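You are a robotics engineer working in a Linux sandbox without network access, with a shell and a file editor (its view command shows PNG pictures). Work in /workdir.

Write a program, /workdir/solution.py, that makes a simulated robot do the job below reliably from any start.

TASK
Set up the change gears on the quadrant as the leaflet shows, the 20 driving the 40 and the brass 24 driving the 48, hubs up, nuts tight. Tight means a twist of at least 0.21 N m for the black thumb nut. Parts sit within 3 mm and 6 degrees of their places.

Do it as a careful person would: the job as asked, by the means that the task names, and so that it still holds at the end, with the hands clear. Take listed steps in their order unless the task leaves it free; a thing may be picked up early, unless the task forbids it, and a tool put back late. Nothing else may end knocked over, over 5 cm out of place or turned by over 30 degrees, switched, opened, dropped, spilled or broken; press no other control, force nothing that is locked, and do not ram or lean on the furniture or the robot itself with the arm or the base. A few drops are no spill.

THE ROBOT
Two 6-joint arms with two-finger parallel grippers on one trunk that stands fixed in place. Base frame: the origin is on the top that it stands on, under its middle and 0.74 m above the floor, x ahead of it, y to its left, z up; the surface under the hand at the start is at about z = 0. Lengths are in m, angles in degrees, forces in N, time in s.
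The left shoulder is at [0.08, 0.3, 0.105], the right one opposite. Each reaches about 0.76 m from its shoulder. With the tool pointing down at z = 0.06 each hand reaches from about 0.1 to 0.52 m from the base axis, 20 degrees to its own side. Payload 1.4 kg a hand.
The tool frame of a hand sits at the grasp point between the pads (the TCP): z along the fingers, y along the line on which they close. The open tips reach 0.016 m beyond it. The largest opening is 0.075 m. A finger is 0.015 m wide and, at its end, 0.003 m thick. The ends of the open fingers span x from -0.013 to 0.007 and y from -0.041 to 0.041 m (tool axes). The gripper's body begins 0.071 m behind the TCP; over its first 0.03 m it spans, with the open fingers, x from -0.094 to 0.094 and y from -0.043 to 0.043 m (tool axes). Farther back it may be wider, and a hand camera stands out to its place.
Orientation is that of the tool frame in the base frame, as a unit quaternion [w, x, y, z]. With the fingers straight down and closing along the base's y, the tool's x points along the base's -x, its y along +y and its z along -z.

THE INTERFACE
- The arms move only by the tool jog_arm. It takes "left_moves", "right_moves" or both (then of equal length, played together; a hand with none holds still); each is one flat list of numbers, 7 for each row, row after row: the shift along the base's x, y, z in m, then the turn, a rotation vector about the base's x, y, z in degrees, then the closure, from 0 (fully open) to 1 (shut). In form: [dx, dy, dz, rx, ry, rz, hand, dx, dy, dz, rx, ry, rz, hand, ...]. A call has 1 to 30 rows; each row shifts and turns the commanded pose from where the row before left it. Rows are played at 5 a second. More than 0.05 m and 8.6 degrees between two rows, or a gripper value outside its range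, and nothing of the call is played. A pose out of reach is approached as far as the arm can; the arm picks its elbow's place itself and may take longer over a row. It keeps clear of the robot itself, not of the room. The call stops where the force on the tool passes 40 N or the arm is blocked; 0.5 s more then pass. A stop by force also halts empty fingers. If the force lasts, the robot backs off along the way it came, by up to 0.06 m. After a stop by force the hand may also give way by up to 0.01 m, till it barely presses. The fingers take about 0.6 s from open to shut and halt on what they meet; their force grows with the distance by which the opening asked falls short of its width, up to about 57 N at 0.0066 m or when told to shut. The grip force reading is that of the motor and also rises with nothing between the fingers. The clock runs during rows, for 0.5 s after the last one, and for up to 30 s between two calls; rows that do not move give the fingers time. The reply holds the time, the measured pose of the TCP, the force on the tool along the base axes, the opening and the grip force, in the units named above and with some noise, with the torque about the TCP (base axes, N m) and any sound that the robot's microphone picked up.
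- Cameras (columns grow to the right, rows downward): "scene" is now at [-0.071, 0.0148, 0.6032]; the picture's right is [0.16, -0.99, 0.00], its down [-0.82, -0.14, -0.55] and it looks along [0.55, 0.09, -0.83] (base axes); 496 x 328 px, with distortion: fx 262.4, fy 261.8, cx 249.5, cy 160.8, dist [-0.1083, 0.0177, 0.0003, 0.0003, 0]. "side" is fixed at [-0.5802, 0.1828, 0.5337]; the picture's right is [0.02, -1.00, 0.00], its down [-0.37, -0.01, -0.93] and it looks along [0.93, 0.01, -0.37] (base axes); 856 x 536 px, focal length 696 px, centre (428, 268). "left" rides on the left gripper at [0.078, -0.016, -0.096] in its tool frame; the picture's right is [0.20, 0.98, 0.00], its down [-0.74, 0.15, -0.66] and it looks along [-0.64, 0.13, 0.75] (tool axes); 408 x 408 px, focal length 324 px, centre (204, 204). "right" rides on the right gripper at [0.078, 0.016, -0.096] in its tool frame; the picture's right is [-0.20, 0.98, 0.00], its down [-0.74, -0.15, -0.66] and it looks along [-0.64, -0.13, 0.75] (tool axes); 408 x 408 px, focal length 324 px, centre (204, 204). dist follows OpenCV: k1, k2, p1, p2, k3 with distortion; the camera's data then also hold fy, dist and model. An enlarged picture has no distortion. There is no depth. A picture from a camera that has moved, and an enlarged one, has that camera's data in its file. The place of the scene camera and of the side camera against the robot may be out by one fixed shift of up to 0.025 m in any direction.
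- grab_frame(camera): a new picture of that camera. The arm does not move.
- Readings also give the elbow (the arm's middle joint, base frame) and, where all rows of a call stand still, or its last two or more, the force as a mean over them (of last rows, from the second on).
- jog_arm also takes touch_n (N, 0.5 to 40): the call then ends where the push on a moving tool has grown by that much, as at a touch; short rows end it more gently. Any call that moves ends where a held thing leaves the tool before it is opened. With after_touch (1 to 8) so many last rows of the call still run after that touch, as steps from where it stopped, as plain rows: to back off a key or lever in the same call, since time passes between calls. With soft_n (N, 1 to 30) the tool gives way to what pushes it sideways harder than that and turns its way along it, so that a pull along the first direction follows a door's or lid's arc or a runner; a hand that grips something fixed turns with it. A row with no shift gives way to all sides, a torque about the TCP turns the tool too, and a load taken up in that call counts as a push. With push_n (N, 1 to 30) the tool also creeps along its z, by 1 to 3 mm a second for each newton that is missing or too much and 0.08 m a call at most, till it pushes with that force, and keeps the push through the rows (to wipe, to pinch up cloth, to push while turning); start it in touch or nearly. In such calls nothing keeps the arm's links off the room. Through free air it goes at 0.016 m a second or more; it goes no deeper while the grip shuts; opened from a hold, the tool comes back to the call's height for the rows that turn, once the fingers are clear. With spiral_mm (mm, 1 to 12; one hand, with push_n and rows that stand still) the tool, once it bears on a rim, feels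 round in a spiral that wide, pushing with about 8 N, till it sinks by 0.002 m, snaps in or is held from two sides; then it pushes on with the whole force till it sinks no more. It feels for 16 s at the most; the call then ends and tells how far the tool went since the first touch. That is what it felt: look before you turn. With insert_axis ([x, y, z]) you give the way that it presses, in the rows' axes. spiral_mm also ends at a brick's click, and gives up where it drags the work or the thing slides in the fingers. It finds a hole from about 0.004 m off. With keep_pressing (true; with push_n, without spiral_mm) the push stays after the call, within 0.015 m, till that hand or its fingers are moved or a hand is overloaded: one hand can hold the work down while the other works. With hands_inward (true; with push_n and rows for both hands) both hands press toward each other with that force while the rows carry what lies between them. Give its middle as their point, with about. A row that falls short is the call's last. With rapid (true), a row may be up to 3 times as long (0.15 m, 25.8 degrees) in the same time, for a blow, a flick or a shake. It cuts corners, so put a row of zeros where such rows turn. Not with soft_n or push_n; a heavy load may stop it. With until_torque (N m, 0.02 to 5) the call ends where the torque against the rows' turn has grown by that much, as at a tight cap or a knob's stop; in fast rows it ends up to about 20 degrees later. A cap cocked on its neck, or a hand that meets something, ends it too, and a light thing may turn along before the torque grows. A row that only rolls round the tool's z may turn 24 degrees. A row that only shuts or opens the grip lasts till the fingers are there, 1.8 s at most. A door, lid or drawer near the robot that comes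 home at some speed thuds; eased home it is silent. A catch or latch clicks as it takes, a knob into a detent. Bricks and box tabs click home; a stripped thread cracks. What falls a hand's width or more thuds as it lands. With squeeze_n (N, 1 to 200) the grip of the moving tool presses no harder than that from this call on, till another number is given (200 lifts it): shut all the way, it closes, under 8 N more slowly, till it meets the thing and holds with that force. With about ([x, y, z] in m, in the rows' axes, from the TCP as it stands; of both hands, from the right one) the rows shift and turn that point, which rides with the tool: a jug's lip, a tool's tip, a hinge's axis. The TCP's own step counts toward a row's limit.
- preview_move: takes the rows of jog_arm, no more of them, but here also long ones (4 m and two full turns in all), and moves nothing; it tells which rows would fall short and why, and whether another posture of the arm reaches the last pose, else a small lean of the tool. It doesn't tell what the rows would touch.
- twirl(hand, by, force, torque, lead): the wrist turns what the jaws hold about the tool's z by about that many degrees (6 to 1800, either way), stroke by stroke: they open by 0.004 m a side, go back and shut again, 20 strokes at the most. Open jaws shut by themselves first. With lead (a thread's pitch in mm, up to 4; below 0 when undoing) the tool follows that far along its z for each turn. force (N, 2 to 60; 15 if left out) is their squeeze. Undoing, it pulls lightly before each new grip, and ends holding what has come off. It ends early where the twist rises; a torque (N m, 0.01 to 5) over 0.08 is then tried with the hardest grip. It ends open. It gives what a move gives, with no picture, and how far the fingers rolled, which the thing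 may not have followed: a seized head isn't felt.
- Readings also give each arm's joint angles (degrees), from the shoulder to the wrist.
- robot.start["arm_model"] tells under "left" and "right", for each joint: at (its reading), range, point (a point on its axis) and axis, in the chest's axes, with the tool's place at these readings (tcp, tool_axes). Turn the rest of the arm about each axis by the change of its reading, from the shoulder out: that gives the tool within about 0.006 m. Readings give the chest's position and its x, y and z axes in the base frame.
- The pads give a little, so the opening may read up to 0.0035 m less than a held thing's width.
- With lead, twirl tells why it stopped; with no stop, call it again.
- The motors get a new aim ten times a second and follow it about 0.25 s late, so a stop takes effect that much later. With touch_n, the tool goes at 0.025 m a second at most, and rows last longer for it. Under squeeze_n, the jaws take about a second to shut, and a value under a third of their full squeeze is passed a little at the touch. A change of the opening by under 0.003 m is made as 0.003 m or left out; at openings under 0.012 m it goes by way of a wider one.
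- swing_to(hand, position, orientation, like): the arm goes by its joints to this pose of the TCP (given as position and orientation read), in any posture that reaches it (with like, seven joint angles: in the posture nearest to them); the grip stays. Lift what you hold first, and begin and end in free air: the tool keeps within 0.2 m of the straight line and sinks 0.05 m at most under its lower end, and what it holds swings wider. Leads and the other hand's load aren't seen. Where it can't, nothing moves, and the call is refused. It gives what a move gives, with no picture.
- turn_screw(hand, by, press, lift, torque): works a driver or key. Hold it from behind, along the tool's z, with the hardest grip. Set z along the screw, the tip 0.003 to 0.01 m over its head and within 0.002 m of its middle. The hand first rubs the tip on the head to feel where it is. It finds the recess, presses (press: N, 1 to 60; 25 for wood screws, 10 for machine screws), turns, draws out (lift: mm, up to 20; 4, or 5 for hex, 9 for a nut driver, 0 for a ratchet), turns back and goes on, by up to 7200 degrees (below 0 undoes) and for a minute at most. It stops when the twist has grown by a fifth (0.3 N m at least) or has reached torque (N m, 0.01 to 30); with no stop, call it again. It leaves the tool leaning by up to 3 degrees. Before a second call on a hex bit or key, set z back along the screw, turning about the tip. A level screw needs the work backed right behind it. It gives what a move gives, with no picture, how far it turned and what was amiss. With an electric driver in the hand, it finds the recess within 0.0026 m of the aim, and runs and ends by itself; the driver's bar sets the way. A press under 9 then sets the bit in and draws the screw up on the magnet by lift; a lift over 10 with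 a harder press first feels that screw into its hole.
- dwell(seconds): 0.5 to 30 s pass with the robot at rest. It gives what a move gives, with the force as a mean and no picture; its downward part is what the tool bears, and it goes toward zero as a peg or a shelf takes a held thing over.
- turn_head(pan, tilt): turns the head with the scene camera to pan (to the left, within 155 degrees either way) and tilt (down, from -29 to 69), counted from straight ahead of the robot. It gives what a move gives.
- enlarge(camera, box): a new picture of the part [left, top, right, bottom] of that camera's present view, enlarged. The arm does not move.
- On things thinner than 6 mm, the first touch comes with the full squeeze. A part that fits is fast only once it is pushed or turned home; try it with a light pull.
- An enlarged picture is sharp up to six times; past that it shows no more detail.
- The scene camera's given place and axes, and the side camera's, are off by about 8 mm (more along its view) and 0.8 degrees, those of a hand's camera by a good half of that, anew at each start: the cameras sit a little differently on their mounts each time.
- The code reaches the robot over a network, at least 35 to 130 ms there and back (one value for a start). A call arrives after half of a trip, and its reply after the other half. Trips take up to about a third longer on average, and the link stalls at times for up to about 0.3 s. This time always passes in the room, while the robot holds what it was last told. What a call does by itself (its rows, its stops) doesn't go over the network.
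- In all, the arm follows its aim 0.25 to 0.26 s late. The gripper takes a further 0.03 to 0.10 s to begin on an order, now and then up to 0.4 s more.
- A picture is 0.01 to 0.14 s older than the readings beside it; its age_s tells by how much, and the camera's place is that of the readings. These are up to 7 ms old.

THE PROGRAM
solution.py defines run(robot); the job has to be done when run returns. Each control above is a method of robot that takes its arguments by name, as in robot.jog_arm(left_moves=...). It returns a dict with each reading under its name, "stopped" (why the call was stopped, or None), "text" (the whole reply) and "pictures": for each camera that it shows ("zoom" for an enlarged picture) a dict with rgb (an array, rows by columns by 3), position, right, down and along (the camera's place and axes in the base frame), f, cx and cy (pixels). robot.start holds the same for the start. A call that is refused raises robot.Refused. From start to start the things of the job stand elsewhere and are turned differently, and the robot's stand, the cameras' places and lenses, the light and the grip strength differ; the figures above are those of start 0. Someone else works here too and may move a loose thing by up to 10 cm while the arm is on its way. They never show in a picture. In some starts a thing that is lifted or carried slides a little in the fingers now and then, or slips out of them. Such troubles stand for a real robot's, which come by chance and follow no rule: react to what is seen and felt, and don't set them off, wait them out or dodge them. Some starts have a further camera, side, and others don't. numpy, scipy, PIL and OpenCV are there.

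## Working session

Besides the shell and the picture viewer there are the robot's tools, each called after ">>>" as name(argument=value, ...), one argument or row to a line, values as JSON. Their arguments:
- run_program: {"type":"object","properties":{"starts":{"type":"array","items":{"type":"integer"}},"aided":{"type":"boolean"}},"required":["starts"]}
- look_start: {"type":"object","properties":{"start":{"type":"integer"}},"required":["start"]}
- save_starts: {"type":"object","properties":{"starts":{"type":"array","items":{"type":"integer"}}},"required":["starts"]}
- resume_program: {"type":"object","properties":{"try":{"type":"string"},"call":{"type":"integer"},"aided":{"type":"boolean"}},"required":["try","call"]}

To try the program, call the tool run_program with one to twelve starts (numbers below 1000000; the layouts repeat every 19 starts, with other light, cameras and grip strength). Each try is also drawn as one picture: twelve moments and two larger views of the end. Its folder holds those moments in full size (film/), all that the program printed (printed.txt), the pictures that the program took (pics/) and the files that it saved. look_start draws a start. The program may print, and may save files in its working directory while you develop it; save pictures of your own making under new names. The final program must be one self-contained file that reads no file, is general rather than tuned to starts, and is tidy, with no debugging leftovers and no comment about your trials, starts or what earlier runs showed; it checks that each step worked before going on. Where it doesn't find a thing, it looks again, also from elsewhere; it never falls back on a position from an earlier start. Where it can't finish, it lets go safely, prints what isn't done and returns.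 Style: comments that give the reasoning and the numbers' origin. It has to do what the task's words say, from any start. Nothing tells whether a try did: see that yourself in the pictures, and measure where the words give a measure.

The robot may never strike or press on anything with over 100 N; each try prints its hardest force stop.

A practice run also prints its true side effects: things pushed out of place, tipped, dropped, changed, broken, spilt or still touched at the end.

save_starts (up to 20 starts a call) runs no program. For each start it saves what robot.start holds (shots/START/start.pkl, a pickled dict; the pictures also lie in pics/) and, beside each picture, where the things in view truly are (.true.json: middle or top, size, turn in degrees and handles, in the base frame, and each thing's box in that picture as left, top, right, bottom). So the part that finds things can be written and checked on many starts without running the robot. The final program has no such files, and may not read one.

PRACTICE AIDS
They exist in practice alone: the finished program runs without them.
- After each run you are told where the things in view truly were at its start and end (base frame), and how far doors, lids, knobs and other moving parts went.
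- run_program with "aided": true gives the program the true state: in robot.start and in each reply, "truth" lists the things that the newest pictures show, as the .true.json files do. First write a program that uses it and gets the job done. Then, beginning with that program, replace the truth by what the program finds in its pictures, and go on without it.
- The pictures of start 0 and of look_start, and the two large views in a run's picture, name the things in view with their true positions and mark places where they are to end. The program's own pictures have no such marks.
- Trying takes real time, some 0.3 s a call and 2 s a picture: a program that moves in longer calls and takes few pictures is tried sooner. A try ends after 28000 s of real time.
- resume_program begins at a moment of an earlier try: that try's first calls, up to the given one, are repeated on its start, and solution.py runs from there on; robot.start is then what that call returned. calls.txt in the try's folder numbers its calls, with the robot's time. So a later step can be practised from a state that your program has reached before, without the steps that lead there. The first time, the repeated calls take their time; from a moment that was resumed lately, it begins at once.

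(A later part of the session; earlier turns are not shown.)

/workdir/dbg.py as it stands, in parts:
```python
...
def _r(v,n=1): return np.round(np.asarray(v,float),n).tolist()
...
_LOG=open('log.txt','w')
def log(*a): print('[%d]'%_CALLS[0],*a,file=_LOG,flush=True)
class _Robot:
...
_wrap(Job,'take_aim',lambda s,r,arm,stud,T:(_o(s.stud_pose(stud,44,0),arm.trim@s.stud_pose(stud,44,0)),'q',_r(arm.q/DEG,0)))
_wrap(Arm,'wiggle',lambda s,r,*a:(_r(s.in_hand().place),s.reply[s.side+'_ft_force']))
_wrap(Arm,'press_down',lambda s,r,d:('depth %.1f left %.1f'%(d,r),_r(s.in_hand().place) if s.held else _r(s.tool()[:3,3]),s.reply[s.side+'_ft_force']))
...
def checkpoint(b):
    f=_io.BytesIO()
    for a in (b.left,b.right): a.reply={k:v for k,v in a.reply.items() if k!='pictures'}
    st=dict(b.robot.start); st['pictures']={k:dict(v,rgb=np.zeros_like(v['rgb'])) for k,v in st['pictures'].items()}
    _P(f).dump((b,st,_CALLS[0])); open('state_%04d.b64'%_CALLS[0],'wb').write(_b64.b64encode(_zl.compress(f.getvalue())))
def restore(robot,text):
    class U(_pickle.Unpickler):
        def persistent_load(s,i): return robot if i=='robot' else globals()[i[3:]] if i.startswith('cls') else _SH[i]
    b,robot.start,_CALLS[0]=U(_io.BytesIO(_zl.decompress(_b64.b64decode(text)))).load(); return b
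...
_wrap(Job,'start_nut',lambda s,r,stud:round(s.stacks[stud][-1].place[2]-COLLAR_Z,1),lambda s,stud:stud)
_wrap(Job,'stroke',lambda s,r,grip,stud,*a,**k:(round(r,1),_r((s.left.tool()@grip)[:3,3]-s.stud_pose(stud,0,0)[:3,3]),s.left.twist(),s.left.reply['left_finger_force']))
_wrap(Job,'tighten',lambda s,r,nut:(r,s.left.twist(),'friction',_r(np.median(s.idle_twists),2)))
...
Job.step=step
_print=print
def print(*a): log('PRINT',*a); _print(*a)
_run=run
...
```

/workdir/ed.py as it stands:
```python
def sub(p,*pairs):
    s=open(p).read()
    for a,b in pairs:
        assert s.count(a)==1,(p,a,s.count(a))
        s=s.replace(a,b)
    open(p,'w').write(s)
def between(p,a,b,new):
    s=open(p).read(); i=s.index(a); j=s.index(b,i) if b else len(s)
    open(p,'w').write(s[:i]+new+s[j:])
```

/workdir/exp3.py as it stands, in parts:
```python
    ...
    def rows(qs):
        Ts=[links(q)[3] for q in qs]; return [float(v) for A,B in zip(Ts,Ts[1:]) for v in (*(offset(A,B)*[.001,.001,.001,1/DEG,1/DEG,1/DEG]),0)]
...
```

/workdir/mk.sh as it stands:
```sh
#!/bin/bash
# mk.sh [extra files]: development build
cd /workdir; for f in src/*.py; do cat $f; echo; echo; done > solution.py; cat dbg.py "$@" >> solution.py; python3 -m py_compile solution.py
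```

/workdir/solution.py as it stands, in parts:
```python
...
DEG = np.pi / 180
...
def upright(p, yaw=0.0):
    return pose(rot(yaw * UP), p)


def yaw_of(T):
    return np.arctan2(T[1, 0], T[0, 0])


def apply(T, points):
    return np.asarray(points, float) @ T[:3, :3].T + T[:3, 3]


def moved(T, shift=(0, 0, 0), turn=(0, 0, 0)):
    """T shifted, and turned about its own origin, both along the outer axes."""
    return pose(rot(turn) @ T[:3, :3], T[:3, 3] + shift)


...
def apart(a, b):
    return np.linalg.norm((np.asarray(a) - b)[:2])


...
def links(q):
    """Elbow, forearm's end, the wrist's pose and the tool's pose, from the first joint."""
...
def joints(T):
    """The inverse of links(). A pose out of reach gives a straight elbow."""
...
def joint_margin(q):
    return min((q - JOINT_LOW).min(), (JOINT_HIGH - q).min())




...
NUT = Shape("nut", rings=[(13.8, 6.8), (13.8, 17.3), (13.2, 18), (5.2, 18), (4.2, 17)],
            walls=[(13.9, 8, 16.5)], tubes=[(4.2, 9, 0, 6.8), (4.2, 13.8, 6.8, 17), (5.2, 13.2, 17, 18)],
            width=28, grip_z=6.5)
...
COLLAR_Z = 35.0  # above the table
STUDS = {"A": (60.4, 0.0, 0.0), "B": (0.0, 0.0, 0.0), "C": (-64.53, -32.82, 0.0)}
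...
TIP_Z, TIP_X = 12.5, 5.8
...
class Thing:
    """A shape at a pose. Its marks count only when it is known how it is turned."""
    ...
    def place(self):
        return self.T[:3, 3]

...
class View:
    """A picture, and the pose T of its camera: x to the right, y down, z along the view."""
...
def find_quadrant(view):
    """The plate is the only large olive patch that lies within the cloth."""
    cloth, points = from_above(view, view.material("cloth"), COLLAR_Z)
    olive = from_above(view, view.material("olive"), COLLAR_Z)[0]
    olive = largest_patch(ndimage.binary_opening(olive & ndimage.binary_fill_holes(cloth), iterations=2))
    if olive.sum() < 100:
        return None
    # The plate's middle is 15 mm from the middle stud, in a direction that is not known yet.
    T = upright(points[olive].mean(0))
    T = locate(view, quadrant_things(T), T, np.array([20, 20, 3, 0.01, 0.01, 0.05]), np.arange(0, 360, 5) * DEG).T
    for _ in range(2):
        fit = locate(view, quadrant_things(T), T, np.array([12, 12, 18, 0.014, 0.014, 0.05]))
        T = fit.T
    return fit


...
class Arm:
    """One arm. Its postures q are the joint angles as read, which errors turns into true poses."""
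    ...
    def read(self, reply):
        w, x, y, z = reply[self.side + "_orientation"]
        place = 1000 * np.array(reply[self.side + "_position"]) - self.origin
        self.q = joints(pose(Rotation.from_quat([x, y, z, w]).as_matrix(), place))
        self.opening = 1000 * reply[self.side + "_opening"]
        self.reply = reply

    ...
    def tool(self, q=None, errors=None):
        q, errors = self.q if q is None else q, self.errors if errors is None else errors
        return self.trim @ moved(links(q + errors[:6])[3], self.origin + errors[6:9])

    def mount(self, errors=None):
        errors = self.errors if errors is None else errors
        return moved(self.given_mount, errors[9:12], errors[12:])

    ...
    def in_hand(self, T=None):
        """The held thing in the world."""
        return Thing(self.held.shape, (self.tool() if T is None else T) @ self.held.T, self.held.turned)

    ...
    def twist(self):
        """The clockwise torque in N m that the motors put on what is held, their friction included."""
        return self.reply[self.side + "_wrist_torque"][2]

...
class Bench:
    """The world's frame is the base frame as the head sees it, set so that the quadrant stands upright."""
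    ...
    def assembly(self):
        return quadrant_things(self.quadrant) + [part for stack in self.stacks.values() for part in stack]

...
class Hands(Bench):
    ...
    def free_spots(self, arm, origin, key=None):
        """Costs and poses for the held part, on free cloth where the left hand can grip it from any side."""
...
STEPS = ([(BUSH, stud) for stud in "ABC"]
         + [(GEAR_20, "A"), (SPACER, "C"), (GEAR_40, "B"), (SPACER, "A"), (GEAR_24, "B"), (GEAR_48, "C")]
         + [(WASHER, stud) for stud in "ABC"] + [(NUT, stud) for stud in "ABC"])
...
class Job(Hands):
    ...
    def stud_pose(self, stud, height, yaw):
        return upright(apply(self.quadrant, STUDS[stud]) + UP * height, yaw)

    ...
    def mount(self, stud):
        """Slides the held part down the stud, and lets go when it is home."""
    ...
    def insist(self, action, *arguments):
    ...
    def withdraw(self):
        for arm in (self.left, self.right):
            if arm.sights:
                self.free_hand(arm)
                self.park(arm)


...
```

```bash
cd /workdir && python3 - <<'E'
from ed import *
sub('dbg.py',("def log(*a): print(","_print=print\ndef log(*a): _print("),("_print=print\ndef print(*a)","def print(*a)"))
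E
cat > fake.py <<'E'
"""Kinematic stand-in for the robot: checks the program's logic from a saved state, without pictures."""
import sys,os,random
os.makedirs('/tmp/fake',exist_ok=True); run_,call=sys.argv[1],int(sys.argv[2]); slip=float(sys.argv[3]) if len(sys.argv)>3 else 0
text=open(f'/workdir/runs/{run_}/state_{call:04d}.b64').read(); code=open('/workdir/solution.py').read(); os.chdir('/tmp/fake'); exec(code); random.seed(int(sys.argv[4]) if len(sys.argv)>4 else 0)
class Fake:
    class Refused(Exception): pass
    start=None; t=0; turns=0
    def reply(s,stopped=None):
        r=dict(stopped=stopped,time_s=round(s.t),text='')
        for a in (b.left,b.right):
            T=s.T[a.side]; x,y,z,w=Rotation.from_matrix(T[:3,:3]).as_quat()
            r.update({a.side+'_position':(T[:3,3]+a.origin)/1000,a.side+'_orientation':[w,x,y,z],a.side+'_opening':s.op[a.side]/1000,a.side+'_ft_force':[0,0,0],a.side+'_finger_force':0,a.side+'_wrist_torque':[0,0,0.45 if s.turns>6 else .04]})
        return r
    def jog_arm(s,left_moves=None,right_moves=None,rapid=False,until_torque=None,squeeze_n=None):
        a=b.left if left_moves else b.right; rows=np.reshape(left_moves or right_moves,(-1,7)); k=3 if rapid else 1; stopped=None
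        assert len(rows)<=30,len(rows); s.t+=.2*len(rows)+.6
        for r in rows:
            if np.linalg.norm(r[:3])>.05*k or np.linalg.norm(r[3:6])>8.6*k: raise AssertionError(('row too long',r))
            s.T[a.side]=moved(s.T[a.side],r[:3]*1000,r[3:6]*DEG)
            if joint_margin(joints(s.T[a.side]))<-1*DEG: log('FAKE joint limit',_r(joints(s.T[a.side])/DEG,0))
        s.op[a.side]=75*(1-rows[-1,6]); W=a.tool(joints(s.T[a.side]))
        if until_torque:
            s.turns+=.5
            if s.turns>6: stopped='torque'
        if rows[-1,6]==1:
            near=[t for t in b.loose+b.assembly()[4:] if apart(t.place,W[:3,3])<16 and -2<apply(W,(0,0,TIP_Z))[2]-t.place[2]<t.shape.height]
            s.op[a.side]=a.held.shape.width if a.held and not s.lost else near[-1].shape.width if near and not a.held else 0
            if a.held and a.held.shape is NUT:
                h=(W@a.held.T)[2,3]-COLLAR_Z; on=min(apart(W[:3,3],b.stud_pose(x,0,0)[:3,3]) for x in STUDS)<12
                if on and (h<57.5 or s.caught): s.T[a.side][2,3]+=57.5-h; s.turns=0; s.caught=s.caught or np.abs(rows[:,5]).sum()>80
            if a.held and not s.lost and random.random()<slip:
                s.lost=True; p=a.in_hand(); s.op[a.side]=0; stopped='the held thing left the tool'; s.dropped=Thing(p.shape,upright(p.place*(1,1,0) if apart(p.place,b.quadrant[:3,3])>130 else b.free_spots(a,p.place)[0][1][:3,3]))
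        if not a.held: s.lost=s.caught=False
        return s.reply(stopped)
    def dwell(s,seconds): return s.reply()
fake=Fake(); robot=_Robot(fake); b=restore(robot,text); fake.lost=fake.caught=False; fake.dropped=None
b.done=sum(map(len,b.stacks.values())); b.idle_twists=[]
fake.T={a.side:links(a.q)[3] for a in (b.left,b.right)}; fake.op={a.side:a.opening for a in (b.left,b.right)}
def _pic(arm): return robot.start['pictures'][arm.side]
Arm.look=lambda s,points=None: View(_pic(s),s.tool()@s.mount())
Arm.study_fingers=lambda s: None
class F_:
    def __init__(s,T): s.T=s.seeming=T.copy(); s.share=.6; s.covariance=np.diag([.1]*3+[1e-5]*3)
def locate(view,things,T,*a): return F_(T)
def key_yaw(view,thing,others=()):
    for t in b.loose:
        if apart(t.place,thing.place)<3 and not t.turned: return random.uniform(-3,3)
    return yaw_of(thing.T)
def sightings(view,shape,wanted,z=0,yaws=0): return [(1,t) for t in b.loose if t.shape is shape and wanted(t.place,0)]
def take_stock(s,view,afresh=True):
    if fake.dropped: s.loose.append(fake.dropped); fake.dropped=None
Bench.take_stock=take_stock; Bench.head_view=lambda s,*a: None
checkpoint=lambda b: None
try:
    for shape,stud in STEPS[b.done:]:
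        b.insist(b.step,shape,stud,len(b.stacks[stud])); b.done+=1
    b.withdraw()
except Trouble as e: _print('FAILED',e)
L=open('log.txt').read(); _print(run_,'done',b.done,'t',round(fake.t),'calls',_CALLS[0],'relays',L.count('relay ('),'right',L.count("relay ('right"),'drags',L.count('drag ->'),'limits',L.count('FAKE'))
E
./mk.sh; ls runs/015_start2/*.b64 runs/015_start0/*.b64| head -20 | tr '\n' ' '; c=$(ls runs/015_start2/*.b64 | head -1 | sed 's/.*_0*\([0-9]*\).b64/\1/'); time python3 fake.py 015_start2 $c 2>&1 | tail -8 | cut -c1-200
```

```text
runs/015_start0/state_0041.b64 runs/015_start0/state_0089.b64 runs/015_start0/state_0137.b64 runs/015_start0/state_0223.b64 runs/015_start0/state_0311.b64 runs/015_start0/state_0368.b64 runs/015_start0/state_0426.b64 runs/015_start0/state_0503.b64 runs/015_start0/state_0552.b64 runs/015_start0/state_0610.b64 runs/015_start0/state_0810.b64 runs/015_start2/state_0041.b64 runs/015_start2/state_0097.b64 runs/015_start2/state_0139.b64 runs/015_start2/state_0218.b64 runs/015_start2/state_0297.b64 runs/015_start2/state_0349.b64 runs/015_start2/state_0462.b64 runs/015_start2/state_0578.b64 runs/015_start2/state_0626.b64 Trouble: the nut does not take the thread of stud A
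Trouble: the nut does not take the thread of stud A
Trouble: the nut does not take the thread of stud A
Trouble: the nut does not take the thread of stud A
Trouble: the nut does not take the thread of stud A
Trouble: the nut does not take the thread of stud A
FAILED 7 attempts at one step failed
015_start2 done 12 t 2860 calls 1133 relays 3 right 1 drags 1 limits 0
real	0m46.476s
user	0m46.045s
sys	0m0.074s
```

```bash
cd /workdir && python3 - <<'E'
from ed import *
sub('fake.py',("if on and (h<57.5 or s.caught): s.T[a.side][2,3]+=57.5-h; s.turns=0; s.caught=s.caught or np.abs(rows[:,5]).sum()>80","s.caught=s.caught or on and h<66 and np.abs(rows[:,5]).sum()>80\n                if on and (h<57.5 or s.caught): s.T[a.side][2,3]+=57.5-h; s.turns=0"),
("os.makedirs('/tmp/fake',exist_ok=True); run_","D='/tmp/fake/'+'_'.join(sys.argv[1:]); os.makedirs(D,exist_ok=True); run_"),("os.chdir('/tmp/fake')","os.chdir(D)"))
E
(python3 fake.py 015_start2 41 2>&1 | tail -8 | cut -c1-200) & python3 fake.py 015_start0 41 0.01 2>&1 | tail -12 | cut -c1-200; wait; grep "relay (\|plan.*right" /tmp/fake/015_start2_41/log.txt | cut -c1-200
```

```text
Trouble: the left arm the held thing left the tool
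Trouble: the left arm the held thing left the tool
Trouble: the left arm the held thing left the tool
015_start0 done 15 t 1506 calls 621 relays 2 right 0 drags 0 limits 0
015_start2 done 15 t 1932 calls 755 relays 3 right 1 drags 1 limits 0
[101] relay ('left', 'bush')
[226] relay ('left', '40-tooth gear')
[274] plan -> ('spacer', [332.2, -282.7, -0.0], 0, False, 'right', 'direct', False, 'q', [4.0, 7.0, 122.0, 44.0, 0.0, 0.0], 'pitch', 8)
[290] plan -> ('spacer', [332.2, -282.7, -0.0], 1, True, 'right', 'direct', False, 'q', [5.0, 3.0, 125.0, 43.0, -0.0, -0.0], 'pitch', 8)
[295] relay ('right', 'spacer')
```

>>> run_program(
  starts=[134,136,137,138,139,140,141,142,143,144,145,151],
)

```text
start 134: the program ran to its end; ended at 1589 s after 835 calls; force stops 0; side effects: none; picture: runs/020_start134/film.png
truly, at the start (base frame, m): keyed bush middle [0.464, 0.361, 0.022], turned 36.0 degrees; gear washer middle [0.176, -0.021, 0.023], turned -155.0 degrees; keyed bush middle [0.592, 0.196, 0.022], turned -151.0 degrees; gear washer middle [0.132, -0.041, 0.023], turned -155.0 degrees; keyed bush middle [0.344, 0.297, 0.022], turned 163.0 degrees; gear washer middle [0.089, -0.062, 0.023], turned -155.0 degrees; twenty tooth gear middle [0.467, 0.547, 0.01], turned -133.0 degrees; forty tooth gear middle [0.497, 0.239, 0.01], turned -114.0 degrees; twenty-four tooth gear middle [0.432, 0.049, 0.01], turned 173.0 degrees; forty-eight tooth gear middle [0.281, -0.114, 0.01], turned -136.0 degrees; red gear spacer middle [0.365, -0.012, 0.01], turned 121.0 degrees; red gear spacer middle [0.074, 0.07, 0.01], turned -148.0 degrees; black thumb nut middle [0.021, -0.146, 0.009], turned 103.0 degrees; black thumb nut middle [0.16, -0.223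, 0.009], turned -152.0 degrees; black thumb nut middle [0.417, 0.18, 0.009], turned -168.0 degrees; thirty-two tooth gear middle [0.651, 0.24, 0.01], turned -132.0 degrees
truly, at the end (base frame, m): keyed bush middle [0.332, 0.127, 0.056], turned 19.0 degrees; gear washer middle [0.385, 0.158, 0.081], turned -65.0 degrees; keyed bush middle [0.293, 0.066, 0.056], turned 150.0 degrees; gear washer middle [0.333, 0.128, 0.081], turned -125.0 degrees; keyed bush middle [0.385, 0.157, 0.056], turned 148.0 degrees; gear washer middle [0.293, 0.067, 0.081], turned -110.0 degrees; twenty tooth gear middle [0.385, 0.157, 0.048], turned 148.0 degrees; forty tooth gear middle [0.332, 0.128, 0.048], turned 20.0 degrees; twenty-four tooth gear middle [0.332, 0.127, 0.068], turned 19.0 degrees; forty-eight tooth gear middle [0.293, 0.066, 0.068], turned 148.0 degrees; red gear spacer middle [0.293, 0.067, 0.048], turned 149.0 degrees; red gear spacer middle [0.385, 0.158, 0.068], turned 151.0 degrees; black thumb nut middle [0.021, -0.146, 0.009], turned 103.0 degrees; black thumb nut middle [0.16, -0.223, 0.009], turned -152.0 degrees; black thumb nut middle [0.417, 0.18, 0.009], turned -168.0 degrees; gear leaflet middle [0.541, -0.097, 0.133], turned -133.0 degrees
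Trouble: the 40-tooth gear is not where it was
Trouble: the left arm stopped in row 1 (left hand): the held thing left the tool; the commanded pose is now the measured one
Trouble: the nut is not where it was
Trouble: the nut is not where it was
Trouble: the nut is not where it was
Trouble: the nut is not where it was
Trouble: the nut is not where it was
Trouble: the nut is not where it was
Trouble: the nut is not where it was
Stopped: 7 attempts at one step failed
Not done: nut on stud A, nut on stud B, nut on stud C

start 136: the program ran to its end; ended at 2555 s after 1174 calls; force stops 0; side effects: none; picture: runs/020_start136/film.png
truly, at the start (base frame, m): keyed bush middle [0.473, 0.496, 0.022], turned 160.0 degrees; gear washer middle [0.317, 0.069, 0.023], turned -138.0 degrees; keyed bush middle [0.459, 0.358, 0.022], turned 55.0 degrees; gear washer middle [0.281, 0.037, 0.023], turned -138.0 degrees; keyed bush middle [0.617, 0.23, 0.022], turned -178.0 degrees; gear washer middle [0.246, 0.005, 0.023], turned -138.0 degrees; twenty tooth gear middle [0.28, 0.388, 0.01], turned 43.0 degrees; forty tooth gear middle [0.667, 0.462, 0.01], turned -76.0 degrees; twenty-four tooth gear middle [0.534, 0.16, 0.01], turned 7.0 degrees; forty-eight tooth gear middle [0.345, -0.055, 0.01], turned -129.0 degrees; red gear spacer middle [0.278, 0.168, 0.01], turned -67.0 degrees; red gear spacer middle [0.253, -0.248, 0.01], turned -137.0 degrees; black thumb nut middle [0.332, 0.271, 0.009], turned -129.0 degrees; black thumb nut middle [0.082, -0.042, 0.009], turned 137.0 degrees; black thumb nut middle [0.151, 0.17, 0.009], turned 10.0 degrees; peg strip middle [0.281, 0.037, 0.012], turned -138.0 degrees
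truly, at the end (base frame, m): keyed bush middle [0.363, 0.137, 0.056], turned 133.0 degrees; gear washer middle [0.456, 0.228, 0.081], turned -33.0 degrees; gear washer middle [0.403, 0.198, 0.081], turned -94.0 degrees; keyed bush middle [0.403, 0.198, 0.056], turned 162.0 degrees; gear washer middle [0.363, 0.138, 0.081], turned -109.0 degrees; twenty tooth gear middle [0.456, 0.228, 0.048], turned 54.0 degrees; forty tooth gear middle [0.403, 0.198, 0.048], turned 165.0 degrees; twenty-four tooth gear middle [0.403, 0.198, 0.068], turned 162.0 degrees; forty-eight tooth gear middle [0.363, 0.137, 0.068], turned 135.0 degrees; red gear spacer middle [0.364, 0.137, 0.048], turned 136.0 degrees; red gear spacer middle [0.456, 0.228, 0.068], turned 56.0 degrees; black thumb nut middle [0.455, 0.228, 0.093], turned -76.0 degrees; black thumb nut middle [0.364, 0.137, 0.093], turned 144.0 degrees; black thumb nut middle [0.403, 0.198, 0.093], turned 96.0 degrees; peg strip middle [0.281, 0.037, 0.012], turned -138.0 degrees; gear leaflet middle [0.621, -0.027, 0.133], turned -135.0 degrees
Trouble: the right hand's camera did not find the quadrant
Trouble: something is in the way on the table
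The change gears are set up and the nuts are tight.

start 137: the program ran to its end; ended at 639 s after 318 calls; force stops 0; side effects: none; picture: runs/020_start137/film.png
truly, at the start (base frame, m): keyed bush middle [0.468, 0.292, 0.022], turned -71.0 degrees; gear washer middle [0.19, 0.038, 0.023], turned -146.0 degrees; keyed bush middle [0.577, 0.525, 0.022], turned -73.0 degrees; gear washer middle [0.151, 0.011, 0.023], turned -146.0 degrees; keyed bush middle [0.444, 0.513, 0.022], turned -32.0 degrees; gear washer middle [0.111, -0.016, 0.023], turned -146.0 degrees; twenty tooth gear middle [0.519, 0.335, 0.01], turned -23.0 degrees; forty tooth gear middle [0.692, 0.46, 0.01], turned -30.0 degrees; twenty-four tooth gear middle [0.58, 0.41, 0.01], turned -153.0 degrees; forty-eight tooth gear middle [0.319, -0.069, 0.01], turned 130.0 degrees; red gear spacer middle [0.242, 0.12, 0.01], turned -105.0 degrees; red gear spacer middle [0.316, -0.27, 0.01], turned -8.0 degrees; black thumb nut middle [0.258, 0.192, 0.009], turned -83.0 degrees; black thumb nut middle [0.5, 0.092, 0.009], turned -110.0 degrees; black thumb nut middle [0.236, -0.12, 0.009], turned -90.0 degrees; peg strip middle [0.151, 0.011, 0.012], turned -146.0 degrees
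truly, at the end (base frame, m): keyed bush middle [0.455, 0.228, 0.056], turned 179.0 degrees; gear washer middle [0.19, 0.038, 0.023], turned -146.0 degrees; keyed bush middle [0.364, 0.137, 0.056], turned -15.0 degrees; gear washer middle [0.151, 0.011, 0.023], turned -146.0 degrees; keyed bush middle [0.403, 0.198, 0.056], turned -179.0 degrees; gear washer middle [0.111, -0.016, 0.023], turned -146.0 degrees; twenty tooth gear middle [0.519, 0.335, 0.01], turned -23.0 degrees; forty tooth gear middle [0.692, 0.46, 0.01], turned -30.0 degrees; twenty-four tooth gear middle [0.58, 0.41, 0.01], turned -153.0 degrees; forty-eight tooth gear middle [0.319, -0.069, 0.01], turned 130.0 degrees; red gear spacer middle [0.242, 0.12, 0.01], turned -105.0 degrees; red gear spacer middle [0.316, -0.27, 0.01], turned -8.0 degrees; black thumb nut middle [0.258, 0.192, 0.009], turned -83.0 degrees; black thumb nut middle [0.5, 0.092, 0.009], turned -110.0 degrees; black thumb nut middle [0.236, -0.12, 0.009], turned -90.0 degrees; peg strip middle [0.151, 0.011, 0.012], turned -146.0 degrees
Trouble: the bush is not seen in the hand
Trouble: stud C could not be made out
Trouble: stud C could not be made out
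Trouble: stud C could not be made out
Trouble: stud C could not be made out
Trouble: stud C could not be made out
Trouble: stud C could not be made out
Stopped: 7 attempts at one step failed
Not done: bush on stud C, 20-tooth gear on stud A, spacer on stud C, 40-tooth gear on stud B, spacer on stud A, 24-tooth gear on stud B, 48-tooth gear on stud C, washer on stud A, washer on stud B, washer on stud C, nut on stud A, nut on stud B, nut on stud C

start 138: the program ran to its end; ended at 569 s after 287 calls; force stops 0; side effects: none; picture: runs/020_start138/film.png
truly, at the start (base frame, m): keyed bush middle [0.574, 0.496, 0.022], turned -69.0 degrees; gear washer middle [0.204, 0.03, 0.023], turned -118.0 degrees; keyed bush middle [0.429, 0.379, 0.022], turned -16.0 degrees; gear washer middle [0.182, -0.012, 0.023], turned -118.0 degrees; keyed bush middle [0.532, 0.167, 0.022], turned 120.0 degrees; gear washer middle [0.16, -0.055, 0.023], turned -118.0 degrees; twenty tooth gear middle [0.215, 0.13, 0.01], turned 52.0 degrees; forty tooth gear middle [0.585, 0.333, 0.01], turned 49.0 degrees; twenty-four tooth gear middle [0.489, 0.06, 0.01], turned -74.0 degrees; forty-eight tooth gear middle [0.378, -0.028, 0.01], turned 148.0 degrees; red gear spacer middle [0.221, -0.168, 0.01], turned 136.0 degrees; red gear spacer middle [0.298, -0.139, 0.01], turned -92.0 degrees; black thumb nut middle [0.553, 0.24, 0.009], turned 39.0 degrees; black thumb nut middle [0.324, 0.093, 0.009], turned 29.0 degrees; black thumb nut middle [0.225, 0.299, 0.009], turned -164.0 degrees; peg strip middle [0.182, -0.012, 0.012], turned -118.0 degrees
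truly, at the end (base frame, m): keyed bush middle [0.574, 0.496, 0.022], turned -69.0 degrees; gear washer middle [0.204, 0.03, 0.023], turned -118.0 degrees; keyed bush middle [0.403, 0.198, 0.056], turned -7.0 degrees; gear washer middle [0.182, -0.012, 0.023], turned -118.0 degrees; keyed bush middle [0.456, 0.228, 0.056], turned 180.0 degrees; gear washer middle [0.16, -0.055, 0.023], turned -118.0 degrees; twenty tooth gear middle [0.215, 0.13, 0.01], turned 52.0 degrees; forty tooth gear middle [0.585, 0.333, 0.01], turned 49.0 degrees; twenty-four tooth gear middle [0.489, 0.06, 0.01], turned -74.0 degrees; forty-eight tooth gear middle [0.378, -0.028, 0.01], turned 148.0 degrees; red gear spacer middle [0.221, -0.168, 0.01], turned 136.0 degrees; red gear spacer middle [0.298, -0.139, 0.01], turned -92.0 degrees; black thumb nut middle [0.553, 0.24, 0.009], turned 39.0 degrees; black thumb nut middle [0.324, 0.093, 0.009], turned 29.0 degrees; black thumb nut middle [0.225, 0.299, 0.009], turned -164.0 degrees; peg strip middle [0.182, -0.012, 0.012], turned -118.0 degrees
Trouble: stud B could not be made out
Trouble: stud B could not be made out
Trouble: stud B could not be made out
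Trouble: stud B could not be made out
Trouble: stud B could not be made out
Trouble: stud B could not be made out
Trouble: stud B could not be made out
Stopped: 7 attempts at one step failed
Not done: bush on stud B, bush on stud C, 20-tooth gear on stud A, spacer on stud C, 40-tooth gear on stud B, spacer on stud A, 24-tooth gear on stud B, 48-tooth gear on stud C, washer on stud A, washer on stud B, washer on stud C, nut on stud A, nut on stud B, nut on stud C

start 139: the program ran to its end; ended at 448 s after 219 calls; force stops 0; side effects: none; picture: runs/020_start139/film.png
truly, at the start (base frame, m): keyed bush middle [0.33, 0.271, 0.022], turned -42.0 degrees; gear washer middle [0.25, 0.004, 0.023], turned -132.0 degrees; keyed bush middle [0.511, 0.29, 0.022], turned 158.0 degrees; gear washer middle [0.218, -0.031, 0.023], turned -132.0 degrees; keyed bush middle [0.607, 0.235, 0.022], turned 24.0 degrees; gear washer middle [0.186, -0.067, 0.023], turned -132.0 degrees; twenty tooth gear middle [0.441, 0.599, 0.01], turned -154.0 degrees; forty tooth gear middle [0.234, 0.246, 0.01], turned -65.0 degrees; twenty-four tooth gear middle [0.526, 0.094, 0.01], turned -32.0 degrees; forty-eight tooth gear middle [0.379, -0.019, 0.01], turned 115.0 degrees; red gear spacer middle [0.343, -0.199, 0.01], turned -23.0 degrees; red gear spacer middle [0.257, -0.097, 0.01], turned 84.0 degrees; black thumb nut middle [0.16, 0.029, 0.009], turned -13.0 degrees; black thumb nut middle [0.195, 0.111, 0.009], turned -5.0 degrees; black thumb nut middle [0.289, 0.159, 0.009], turned -113.0 degrees; peg strip middle [0.218, -0.031, 0.012], turned -132.0 degrees
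truly, at the end (base frame, m): keyed bush middle [0.455, 0.228, 0.056], turned -16.0 degrees; gear washer middle [0.25, 0.004, 0.023], turned -132.0 degrees; keyed bush middle [0.511, 0.29, 0.022], turned 158.0 degrees; gear washer middle [0.218, -0.031, 0.023], turned -132.0 degrees; keyed bush middle [0.607, 0.235, 0.022], turned 24.0 degrees; gear washer middle [0.186, -0.067, 0.023], turned -132.0 degrees; twenty tooth gear middle [0.441, 0.599, 0.01], turned -154.0 degrees; forty tooth gear middle [0.258, 0.328, 0.01], turned -69.0 degrees; twenty-four tooth gear middle [0.526, 0.094, 0.01], turned -32.0 degrees; forty-eight tooth gear middle [0.379, -0.019, 0.01], turned 115.0 degrees; red gear spacer middle [0.343, -0.199, 0.01], turned -23.0 degrees; red gear spacer middle [0.257, -0.097, 0.01], turned 84.0 degrees; black thumb nut middle [0.16, 0.029, 0.009], turned -13.0 degrees; black thumb nut middle [0.195, 0.111, 0.009], turned -5.0 degrees; black thumb nut middle [0.289, 0.159, 0.009], turned -113.0 degrees; peg strip middle [0.218, -0.031, 0.012], turned -132.0 degrees
Trouble: stud A could not be made out
Trouble: stud A could not be made out
Trouble: stud A could not be made out
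Trouble: stud A could not be made out
Trouble: stud A could not be made out
Trouble: stud A could not be made out
Trouble: stud A could not be made out
Stopped: 7 attempts at one step failed
Not done: bush on stud A, bush on stud B, bush on stud C, 20-tooth gear on stud A, spacer on stud C, 40-tooth gear on stud B, spacer on stud A, 24-tooth gear on stud B, 48-tooth gear on stud C, washer on stud A, washer on stud B, washer on stud C, nut on stud A, nut on stud B, nut on stud C

start 140: the program ran to its end; ended at 2484 s after 1197 calls; force stops 0; side effects: none; picture: runs/020_start140/film.png
truly, at the start (base frame, m): keyed bush middle [0.552, 0.3, 0.022], turned 102.0 degrees; gear washer middle [0.22, 0.095, 0.023], turned -116.0 degrees; keyed bush middle [0.377, 0.324, 0.022], turned -86.0 degrees; gear washer middle [0.199, 0.051, 0.023], turned -116.0 degrees; keyed bush middle [0.456, 0.36, 0.022], turned 82.0 degrees; gear washer middle [0.178, 0.008, 0.023], turned -116.0 degrees; twenty tooth gear middle [0.49, 0.108, 0.01], turned -84.0 degrees; forty tooth gear middle [0.583, 0.409, 0.01], turned -37.0 degrees; twenty-four tooth gear middle [0.359, 0.49, 0.01], turned 125.0 degrees; forty-eight tooth gear middle [0.376, -0.026, 0.01], turned -119.0 degrees; red gear spacer middle [0.295, 0.031, 0.01], turned 46.0 degrees; red gear spacer middle [0.154, -0.1, 0.01], turned -146.0 degrees; black thumb nut middle [0.291, 0.251, 0.009], turned 17.0 degrees; black thumb nut middle [0.197, -0.261, 0.009], turned -94.0 degrees; black thumb nut middle [0.283, -0.18, 0.009], turned -77.0 degrees; peg strip middle [0.199, 0.051, 0.012], turned -116.0 degrees
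truly, at the end (base frame, m): keyed bush middle [0.364, 0.137, 0.056], turned 82.0 degrees; gear washer middle [0.456, 0.228, 0.081], turned -57.0 degrees; keyed bush middle [0.456, 0.228, 0.056], turned 179.0 degrees; gear washer middle [0.403, 0.198, 0.081], turned -11.0 degrees; keyed bush middle [0.403, 0.198, 0.056], turned 75.0 degrees; gear washer middle [0.364, 0.137, 0.081], turned -71.0 degrees; twenty tooth gear middle [0.456, 0.228, 0.048], turned -179.0 degrees; forty tooth gear middle [0.403, 0.198, 0.048], turned 75.0 degrees; twenty-four tooth gear middle [0.403, 0.198, 0.068], turned 79.0 degrees; forty-eight tooth gear middle [0.363, 0.137, 0.068], turned 80.0 degrees; red gear spacer middle [0.364, 0.138, 0.048], turned 82.0 degrees; red gear spacer middle [0.456, 0.228, 0.068], turned 177.0 degrees; black thumb nut middle [0.455, 0.228, 0.093], turned 80.0 degrees; black thumb nut middle [0.364, 0.137, 0.093], turned 133.0 degrees; black thumb nut middle [0.403, 0.198, 0.093], turned 39.0 degrees; peg strip middle [0.199, 0.052, 0.012], turned -116.0 degrees
Trouble: the fingers did not get hold of the 48-tooth gear
Trouble: the 48-tooth gear is not where it was
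Trouble: row 1 steps farther than a row can; nothing moved
The change gears are set up and the nuts are tight.

start 141: the program ran to its end; ended at 2181 s after 1057 calls; force stops 0; side effects: none; picture: runs/020_start141/film.png
truly, at the start (base frame, m): gear washer middle [0.313, -0.059, 0.023], turned -163.0 degrees; keyed bush middle [0.462, 0.319, 0.022], turned -95.0 degrees; gear washer middle [0.268, -0.074, 0.023], turned -163.0 degrees; keyed bush middle [0.652, 0.481, 0.022], turned -92.0 degrees; gear washer middle [0.222, -0.088, 0.023], turned -163.0 degrees; twenty tooth gear middle [0.693, 0.424, 0.01], turned 30.0 degrees; forty tooth gear middle [0.328, 0.419, 0.01], turned 17.0 degrees; twenty-four tooth gear middle [0.554, 0.224, 0.01], turned 59.0 degrees; forty-eight tooth gear middle [0.391, 0.035, 0.01], turned 31.0 degrees; red gear spacer middle [0.127, -0.088, 0.01], turned -163.0 degrees; red gear spacer middle [0.333, -0.145, 0.01], turned 83.0 degrees; black thumb nut middle [0.223, 0.134, 0.009], turned -126.0 degrees; black thumb nut middle [0.165, 0.163, 0.009], turned -171.0 degrees; black thumb nut middle [0.108, -0.154, 0.009], turned -148.0 degrees; peg strip middle [0.268, -0.074, 0.012], turned -163.0 degrees; thirty-two tooth gear middle [0.721, 0.311, 0.01], turned -132.0 degrees
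truly, at the end (base frame, m): gear washer middle [0.456, 0.229, 0.081], turned -148.0 degrees; keyed bush middle [0.456, 0.228, 0.056], turned -165.0 degrees; gear washer middle [0.403, 0.198, 0.081], turned -103.0 degrees; keyed bush middle [0.364, 0.137, 0.056], turned 166.0 degrees; gear washer middle [0.363, 0.138, 0.081], turned -133.0 degrees; twenty tooth gear middle [0.455, 0.228, 0.048], turned -165.0 degrees; forty tooth gear middle [0.403, 0.198, 0.048], turned 150.0 degrees; twenty-four tooth gear middle [0.403, 0.198, 0.068], turned 147.0 degrees; forty-eight tooth gear middle [0.363, 0.137, 0.068], turned 165.0 degrees; red gear spacer middle [0.456, 0.228, 0.068], turned -165.0 degrees; red gear spacer middle [0.363, 0.137, 0.048], turned 165.0 degrees; black thumb nut middle [0.455, 0.228, 0.093], turned -28.0 degrees; black thumb nut middle [0.403, 0.198, 0.093], turned -82.0 degrees; black thumb nut middle [0.364, 0.137, 0.093], turned -52.0 degrees; peg strip middle [0.267, -0.074, 0.012], turned -163.0 degrees; gear leaflet middle [0.598, -0.035, 0.133], turned -137.0 degrees
Trouble: the bush is not seen in the hand
Trouble: the fingers did not get hold of the 20-tooth gear
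The change gears are set up and the nuts are tight.

start 142: the program ran to its end; ended at 754 s after 365 calls; force stops 0; side effects: none; picture: runs/020_start142/film.png
truly, at the start (base frame, m): keyed bush middle [0.402, 0.192, 0.022], turned 120.0 degrees; gear washer middle [0.13, 0.142, 0.023], turned -150.0 degrees; keyed bush middle [0.569, 0.51, 0.022], turned 8.0 degrees; gear washer middle [0.089, 0.117, 0.023], turned -150.0 degrees; keyed bush middle [0.416, 0.368, 0.022], turned 108.0 degrees; gear washer middle [0.048, 0.093, 0.023], turned -150.0 degrees; twenty tooth gear middle [0.235, 0.198, 0.01], turned -152.0 degrees; forty tooth gear middle [0.5, 0.316, 0.01], turned 95.0 degrees; twenty-four tooth gear middle [0.362, 0.452, 0.01], turned -75.0 degrees; forty-eight tooth gear middle [0.276, 0.02, 0.01], turned -128.0 degrees; red gear spacer middle [0.102, -0.131, 0.01], turned -73.0 degrees; red gear spacer middle [0.128, -0.07, 0.01], turned -119.0 degrees; black thumb nut middle [0.337, 0.363, 0.01], turned 100.0 degrees; black thumb nut middle [0.204, 0.283, 0.009], turned 168.0 degrees; black thumb nut middle [0.185, 0.06, 0.009], turned 160.0 degrees; gear leaflet middle [0.581, 0.07, 0.133], turned -135.0 degrees
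truly, at the end (base frame, m): keyed bush middle [0.385, 0.299, 0.056], turned -163.0 degrees; gear washer middle [0.13, 0.142, 0.023], turned -150.0 degrees; keyed bush middle [0.293, 0.208, 0.056], turned -25.0 degrees; gear washer middle [0.089, 0.117, 0.023], turned -150.0 degrees; keyed bush middle [0.332, 0.269, 0.056], turned 115.0 degrees; gear washer middle [0.048, 0.093, 0.023], turned -150.0 degrees; twenty tooth gear middle [0.235, 0.198, 0.01], turned -152.0 degrees; forty tooth gear middle [0.5, 0.316, 0.01], turned 95.0 degrees; twenty-four tooth gear middle [0.362, 0.452, 0.01], turned -75.0 degrees; forty-eight tooth gear middle [0.276, 0.02, 0.01], turned -128.0 degrees; red gear spacer middle [0.102, -0.131, 0.01], turned -73.0 degrees; red gear spacer middle [0.128, -0.07, 0.01], turned -119.0 degrees; black thumb nut middle [0.337, 0.363, 0.01], turned 100.0 degrees; black thumb nut middle [0.204, 0.283, 0.009], turned 168.0 degrees; black thumb nut middle [0.185, 0.06, 0.009], turned 160.0 degrees; gear leaflet middle [0.581, 0.07, 0.133], turned -135.0 degrees
Trouble: stud C could not be made out
Trouble: stud C could not be made out
Trouble: stud C could not be made out
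Trouble: stud C could not be made out
Trouble: stud C could not be made out
Trouble: stud C could not be made out
Trouble: stud C could not be made out
Stopped: 7 attempts at one step failed
Not done: bush on stud C, 20-tooth gear on stud A, spacer on stud C, 40-tooth gear on stud B, spacer on stud A, 24-tooth gear on stud B, 48-tooth gear on stud C, washer on stud A, washer on stud B, washer on stud C, nut on stud A, nut on stud B, nut on stud C

start 143: the program ran to its end; ended at 2192 s after 1090 calls; force stops 0; side effects: none; picture: runs/020_start143/film.png
truly, at the start (base frame, m): keyed bush middle [0.54, 0.357, 0.022], turned -145.0 degrees; gear washer middle [0.289, -0.026, 0.023], turned -148.0 degrees; keyed bush middle [0.333, 0.297, 0.022], turned -54.0 degrees; gear washer middle [0.248, -0.051, 0.023], turned -148.0 degrees; keyed bush middle [0.626, 0.245, 0.022], turned 66.0 degrees; gear washer middle [0.208, -0.077, 0.023], turned -148.0 degrees; twenty tooth gear middle [0.275, 0.396, 0.01], turned -99.0 degrees; forty tooth gear middle [0.697, 0.443, 0.01], turned 5.0 degrees; twenty-four tooth gear middle [0.411, 0.437, 0.01], turned -133.0 degrees; forty-eight tooth gear middle [0.456, 0.055, 0.01], turned -56.0 degrees; red gear spacer middle [0.289, -0.216, 0.01], turned -13.0 degrees; red gear spacer middle [0.376, -0.086, 0.01], turned -40.0 degrees; black thumb nut middle [0.228, 0.044, 0.009], turned 96.0 degrees; black thumb nut middle [0.104, -0.152, 0.009], turned 165.0 degrees; black thumb nut middle [0.136, -0.056, 0.009], turned 140.0 degrees; peg strip middle [0.248, -0.051, 0.012], turned -148.0 degrees
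truly, at the end (base frame, m): keyed bush middle [0.403, 0.198, 0.056], turned 149.0 degrees; gear washer middle [0.455, 0.228, 0.081], turned -147.0 degrees; keyed bush middle [0.456, 0.228, 0.056], turned -180.0 degrees; gear washer middle [0.403, 0.198, 0.081], turned -28.0 degrees; keyed bush middle [0.364, 0.137, 0.056], turned 132.0 degrees; gear washer middle [0.363, 0.138, 0.081], turned -103.0 degrees; twenty tooth gear middle [0.456, 0.228, 0.048], turned 178.0 degrees; forty tooth gear middle [0.403, 0.198, 0.048], turned 148.0 degrees; twenty-four tooth gear middle [0.403, 0.198, 0.068], turned 150.0 degrees; forty-eight tooth gear middle [0.364, 0.137, 0.068], turned 135.0 degrees; red gear spacer middle [0.456, 0.228, 0.068], turned -179.0 degrees; red gear spacer middle [0.364, 0.137, 0.048], turned 132.0 degrees; black thumb nut middle [0.455, 0.228, 0.093], turned -147.0 degrees; black thumb nut middle [0.104, -0.152, 0.009], turned 165.0 degrees; black thumb nut middle [0.403, 0.198, 0.093], turned -82.0 degrees; peg strip middle [0.248, -0.051, 0.012], turned -148.0 degrees
Trouble: the bush is not where it was
Trouble: the fingers did not get hold of the nut
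Trouble: the fingers did not get hold of the nut
Trouble: the fingers did not get hold of the nut
Trouble: the fingers did not get hold of the nut
Trouble: the fingers did not get hold of the nut
Trouble: the fingers did not get hold of the nut
Trouble: the fingers did not get hold of the nut
Stopped: 7 attempts at one step failed
Not done: nut on stud C

start 144: the program ran to its end; ended at 457 s after 216 calls; force stops 0; side effects: none; picture: runs/020_start144/film.png
truly, at the start (base frame, m): keyed bush middle [0.641, 0.401, 0.022], turned 117.0 degrees; gear washer middle [0.195, 0.056, 0.023], turned -149.0 degrees; keyed bush middle [0.198, 0.235, 0.022], turned -21.0 degrees; gear washer middle [0.154, 0.031, 0.023], turned -149.0 degrees; keyed bush middle [0.313, 0.255, 0.022], turned -40.0 degrees; gear washer middle [0.113, 0.006, 0.023], turned -149.0 degrees; twenty tooth gear middle [0.54, 0.299, 0.01], turned 34.0 degrees; forty tooth gear middle [0.492, 0.103, 0.01], turned -150.0 degrees; twenty-four tooth gear middle [0.495, 0.376, 0.01], turned 42.0 degrees; forty-eight tooth gear middle [0.313, -0.274, 0.01], turned 99.0 degrees; red gear spacer middle [0.45, -0.003, 0.01], turned -126.0 degrees; red gear spacer middle [0.304, 0.072, 0.01], turned -135.0 degrees; black thumb nut middle [0.218, -0.181, 0.009], turned -63.0 degrees; black thumb nut middle [0.311, 0.401, 0.009], turned -96.0 degrees; black thumb nut middle [0.356, 0.028, 0.009], turned 147.0 degrees; gear leaflet middle [0.643, -0.004, 0.133], turned -135.0 degrees
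truly, at the end (base frame, m): keyed bush middle [0.641, 0.401, 0.022], turned 117.0 degrees; gear washer middle [0.195, 0.056, 0.023], turned -149.0 degrees; keyed bush middle [0.198, 0.235, 0.022], turned -21.0 degrees; gear washer middle [0.154, 0.031, 0.023], turned -149.0 degrees; keyed bush middle [0.456, 0.228, 0.056], turned 32.0 degrees; gear washer middle [0.113, 0.006, 0.023], turned -149.0 degrees; twenty tooth gear middle [0.54, 0.299, 0.01], turned 34.0 degrees; forty tooth gear middle [0.492, 0.103, 0.01], turned -150.0 degrees; twenty-four tooth gear middle [0.495, 0.376, 0.01], turned 42.0 degrees; forty-eight tooth gear middle [0.313, -0.274, 0.01], turned 99.0 degrees; red gear spacer middle [0.45, -0.003, 0.01], turned -126.0 degrees; red gear spacer middle [0.304, 0.072, 0.01], turned -135.0 degrees; black thumb nut middle [0.218, -0.181, 0.009], turned -63.0 degrees; black thumb nut middle [0.311, 0.401, 0.009], turned -96.0 degrees; black thumb nut middle [0.356, 0.028, 0.009], turned 147.0 degrees; gear leaflet middle [0.643, -0.004, 0.133], turned -135.0 degrees
Trouble: stud A could not be made out
Trouble: stud A could not be made out
Trouble: stud A could not be made out
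Trouble: stud A could not be made out
Trouble: stud A could not be made out
Trouble: stud A could not be made out
Trouble: stud A could not be made out
Stopped: 7 attempts at one step failed
Not done: bush on stud A, bush on stud B, bush on stud C, 20-tooth gear on stud A, spacer on stud C, 40-tooth gear on stud B, spacer on stud A, 24-tooth gear on stud B, 48-tooth gear on stud C, washer on stud A, washer on stud B, washer on stud C, nut on stud A, nut on stud B, nut on stud C

start 145: the program ran to its end; ended at 2356 s after 1145 calls; force stops 0; side effects: none; picture: runs/020_start145/film.png
truly, at the start (base frame, m): keyed bush middle [0.519, 0.306, 0.022], turned -153.0 degrees; gear washer middle [0.169, 0.114, 0.023], turned -115.0 degrees; keyed bush middle [0.672, 0.221, 0.022], turned 17.0 degrees; gear washer middle [0.149, 0.07, 0.023], turned -115.0 degrees; keyed bush middle [0.395, 0.394, 0.022], turned -108.0 degrees; gear washer middle [0.128, 0.027, 0.023], turned -115.0 degrees; twenty tooth gear middle [0.707, 0.45, 0.01], turned -124.0 degrees; forty tooth gear middle [0.243, 0.393, 0.01], turned -143.0 degrees; twenty-four tooth gear middle [0.569, 0.22, 0.01], turned -71.0 degrees; forty-eight tooth gear middle [0.447, 0.027, 0.01], turned -135.0 degrees; red gear spacer middle [0.243, -0.032, 0.01], turned -136.0 degrees; red gear spacer middle [0.221, -0.099, 0.01], turned 133.0 degrees; black thumb nut middle [0.302, 0.248, 0.009], turned 1.0 degrees; black thumb nut middle [0.151, -0.092, 0.009], turned 112.0 degrees; black thumb nut middle [0.298, -0.062, 0.009], turned 123.0 degrees; thirty-two tooth gear middle [0.721, 0.311, 0.01], turned -132.0 degrees
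truly, at the end (base frame, m): keyed bush middle [0.456, 0.228, 0.056], turned -178.0 degrees; gear washer middle [0.456, 0.228, 0.081], turned -56.0 degrees; keyed bush middle [0.363, 0.137, 0.056], turned 88.0 degrees; gear washer middle [0.403, 0.198, 0.081], turned -40.0 degrees; keyed bush middle [0.403, 0.198, 0.056], turned 164.0 degrees; gear washer middle [0.363, 0.137, 0.081], turned -70.0 degrees; twenty tooth gear middle [0.456, 0.228, 0.048], turned -179.0 degrees; forty tooth gear middle [0.403, 0.198, 0.048], turned 165.0 degrees; twenty-four tooth gear middle [0.403, 0.198, 0.068], turned 164.0 degrees; forty-eight tooth gear middle [0.363, 0.137, 0.068], turned 90.0 degrees; red gear spacer middle [0.363, 0.137, 0.048], turned 88.0 degrees; red gear spacer middle [0.456, 0.229, 0.068], turned -178.0 degrees; black thumb nut middle [0.455, 0.228, 0.093], turned 54.0 degrees; black thumb nut middle [0.364, 0.137, 0.093], turned -131.0 degrees; black thumb nut middle [0.403, 0.198, 0.093], turned -134.0 degrees; gear leaflet middle [0.621, -0.027, 0.133], turned -135.0 degrees
Trouble: the 20-tooth gear is not where it was
Trouble: the left arm stopped in row 8 (left hand): the held thing left the tool; the commanded pose is now the measured one
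The change gears are set up and the nuts are tight.

start 151: the program ran to its end; ended at 1739 s after 872 calls; force stops 0; side effects: none; picture: runs/020_start151/film.png
truly, at the start (base frame, m): keyed bush middle [0.407, 0.308, 0.022], turned -105.0 degrees; gear washer middle [0.183, 0.078, 0.023], turned -126.0 degrees; keyed bush middle [0.454, 0.256, 0.022], turned -64.0 degrees; gear washer middle [0.155, 0.039, 0.023], turned -126.0 degrees; keyed bush middle [0.485, 0.601, 0.022], turned -48.0 degrees; gear washer middle [0.127, 0.0, 0.023], turned -126.0 degrees; twenty tooth gear middle [0.422, 0.498, 0.01], turned -44.0 degrees; forty tooth gear middle [0.534, 0.42, 0.01], turned 66.0 degrees; twenty-four tooth gear middle [0.27, 0.345, 0.01], turned 144.0 degrees; forty-eight tooth gear middle [0.339, 0.019, 0.01], turned 52.0 degrees; red gear spacer middle [0.134, 0.141, 0.01], turned -37.0 degrees; red gear spacer middle [0.25, -0.077, 0.01], turned -24.0 degrees; black thumb nut middle [0.467, 0.199, 0.009], turned -30.0 degrees; black thumb nut middle [0.118, 0.225, 0.009], turned 167.0 degrees; black thumb nut middle [0.253, -0.291, 0.009], turned -174.0 degrees; thirty-two tooth gear middle [0.651, 0.311, 0.01], turned -132.0 degrees
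truly, at the end (base frame, m): keyed bush middle [0.384, 0.228, 0.056], turned -179.0 degrees; gear washer middle [0.384, 0.229, 0.081], turned -51.0 degrees; keyed bush middle [0.332, 0.198, 0.056], turned -51.0 degrees; gear washer middle [0.332, 0.197, 0.081], turned -2.0 degrees; keyed bush middle [0.293, 0.137, 0.056], turned 179.0 degrees; gear washer middle [0.293, 0.137, 0.081], turned -81.0 degrees; twenty tooth gear middle [0.384, 0.228, 0.048], turned -178.0 degrees; forty tooth gear middle [0.332, 0.198, 0.048], turned -50.0 degrees; twenty-four tooth gear middle [0.332, 0.198, 0.068], turned -52.0 degrees; forty-eight tooth gear middle [0.292, 0.137, 0.068], turned 176.0 degrees; red gear spacer middle [0.293, 0.137, 0.048], turned 178.0 degrees; red gear spacer middle [0.384, 0.228, 0.068], turned -179.0 degrees; black thumb nut middle [0.385, 0.228, 0.093], turned 34.0 degrees; black thumb nut middle [0.118, 0.225, 0.009], turned 167.0 degrees; black thumb nut middle [0.253, -0.291, 0.009], turned -174.0 degrees; gear leaflet middle [0.515, -0.062, 0.133], turned -137.0 degrees
Trouble: the bush is not where it was
Trouble: the bush is not where it was
Trouble: the left arm stopped in row 8 (left hand): the held thing left the tool; the commanded pose is now the measured one
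Trouble: the left arm stopped in row 24 (left hand): the held thing left the tool; the commanded pose is now the measured one
Trouble: neither hand can get at the nut
Trouble: neither hand can get at the nut
Trouble: neither hand can get at the nut
Trouble: neither hand can get at the nut
Trouble: neither hand can get at the nut
Trouble: neither hand can get at the nut
Trouble: neither hand can get at the nut
Stopped: 7 attempts at one step failed
Not done: nut on stud B, nut on stud C
```

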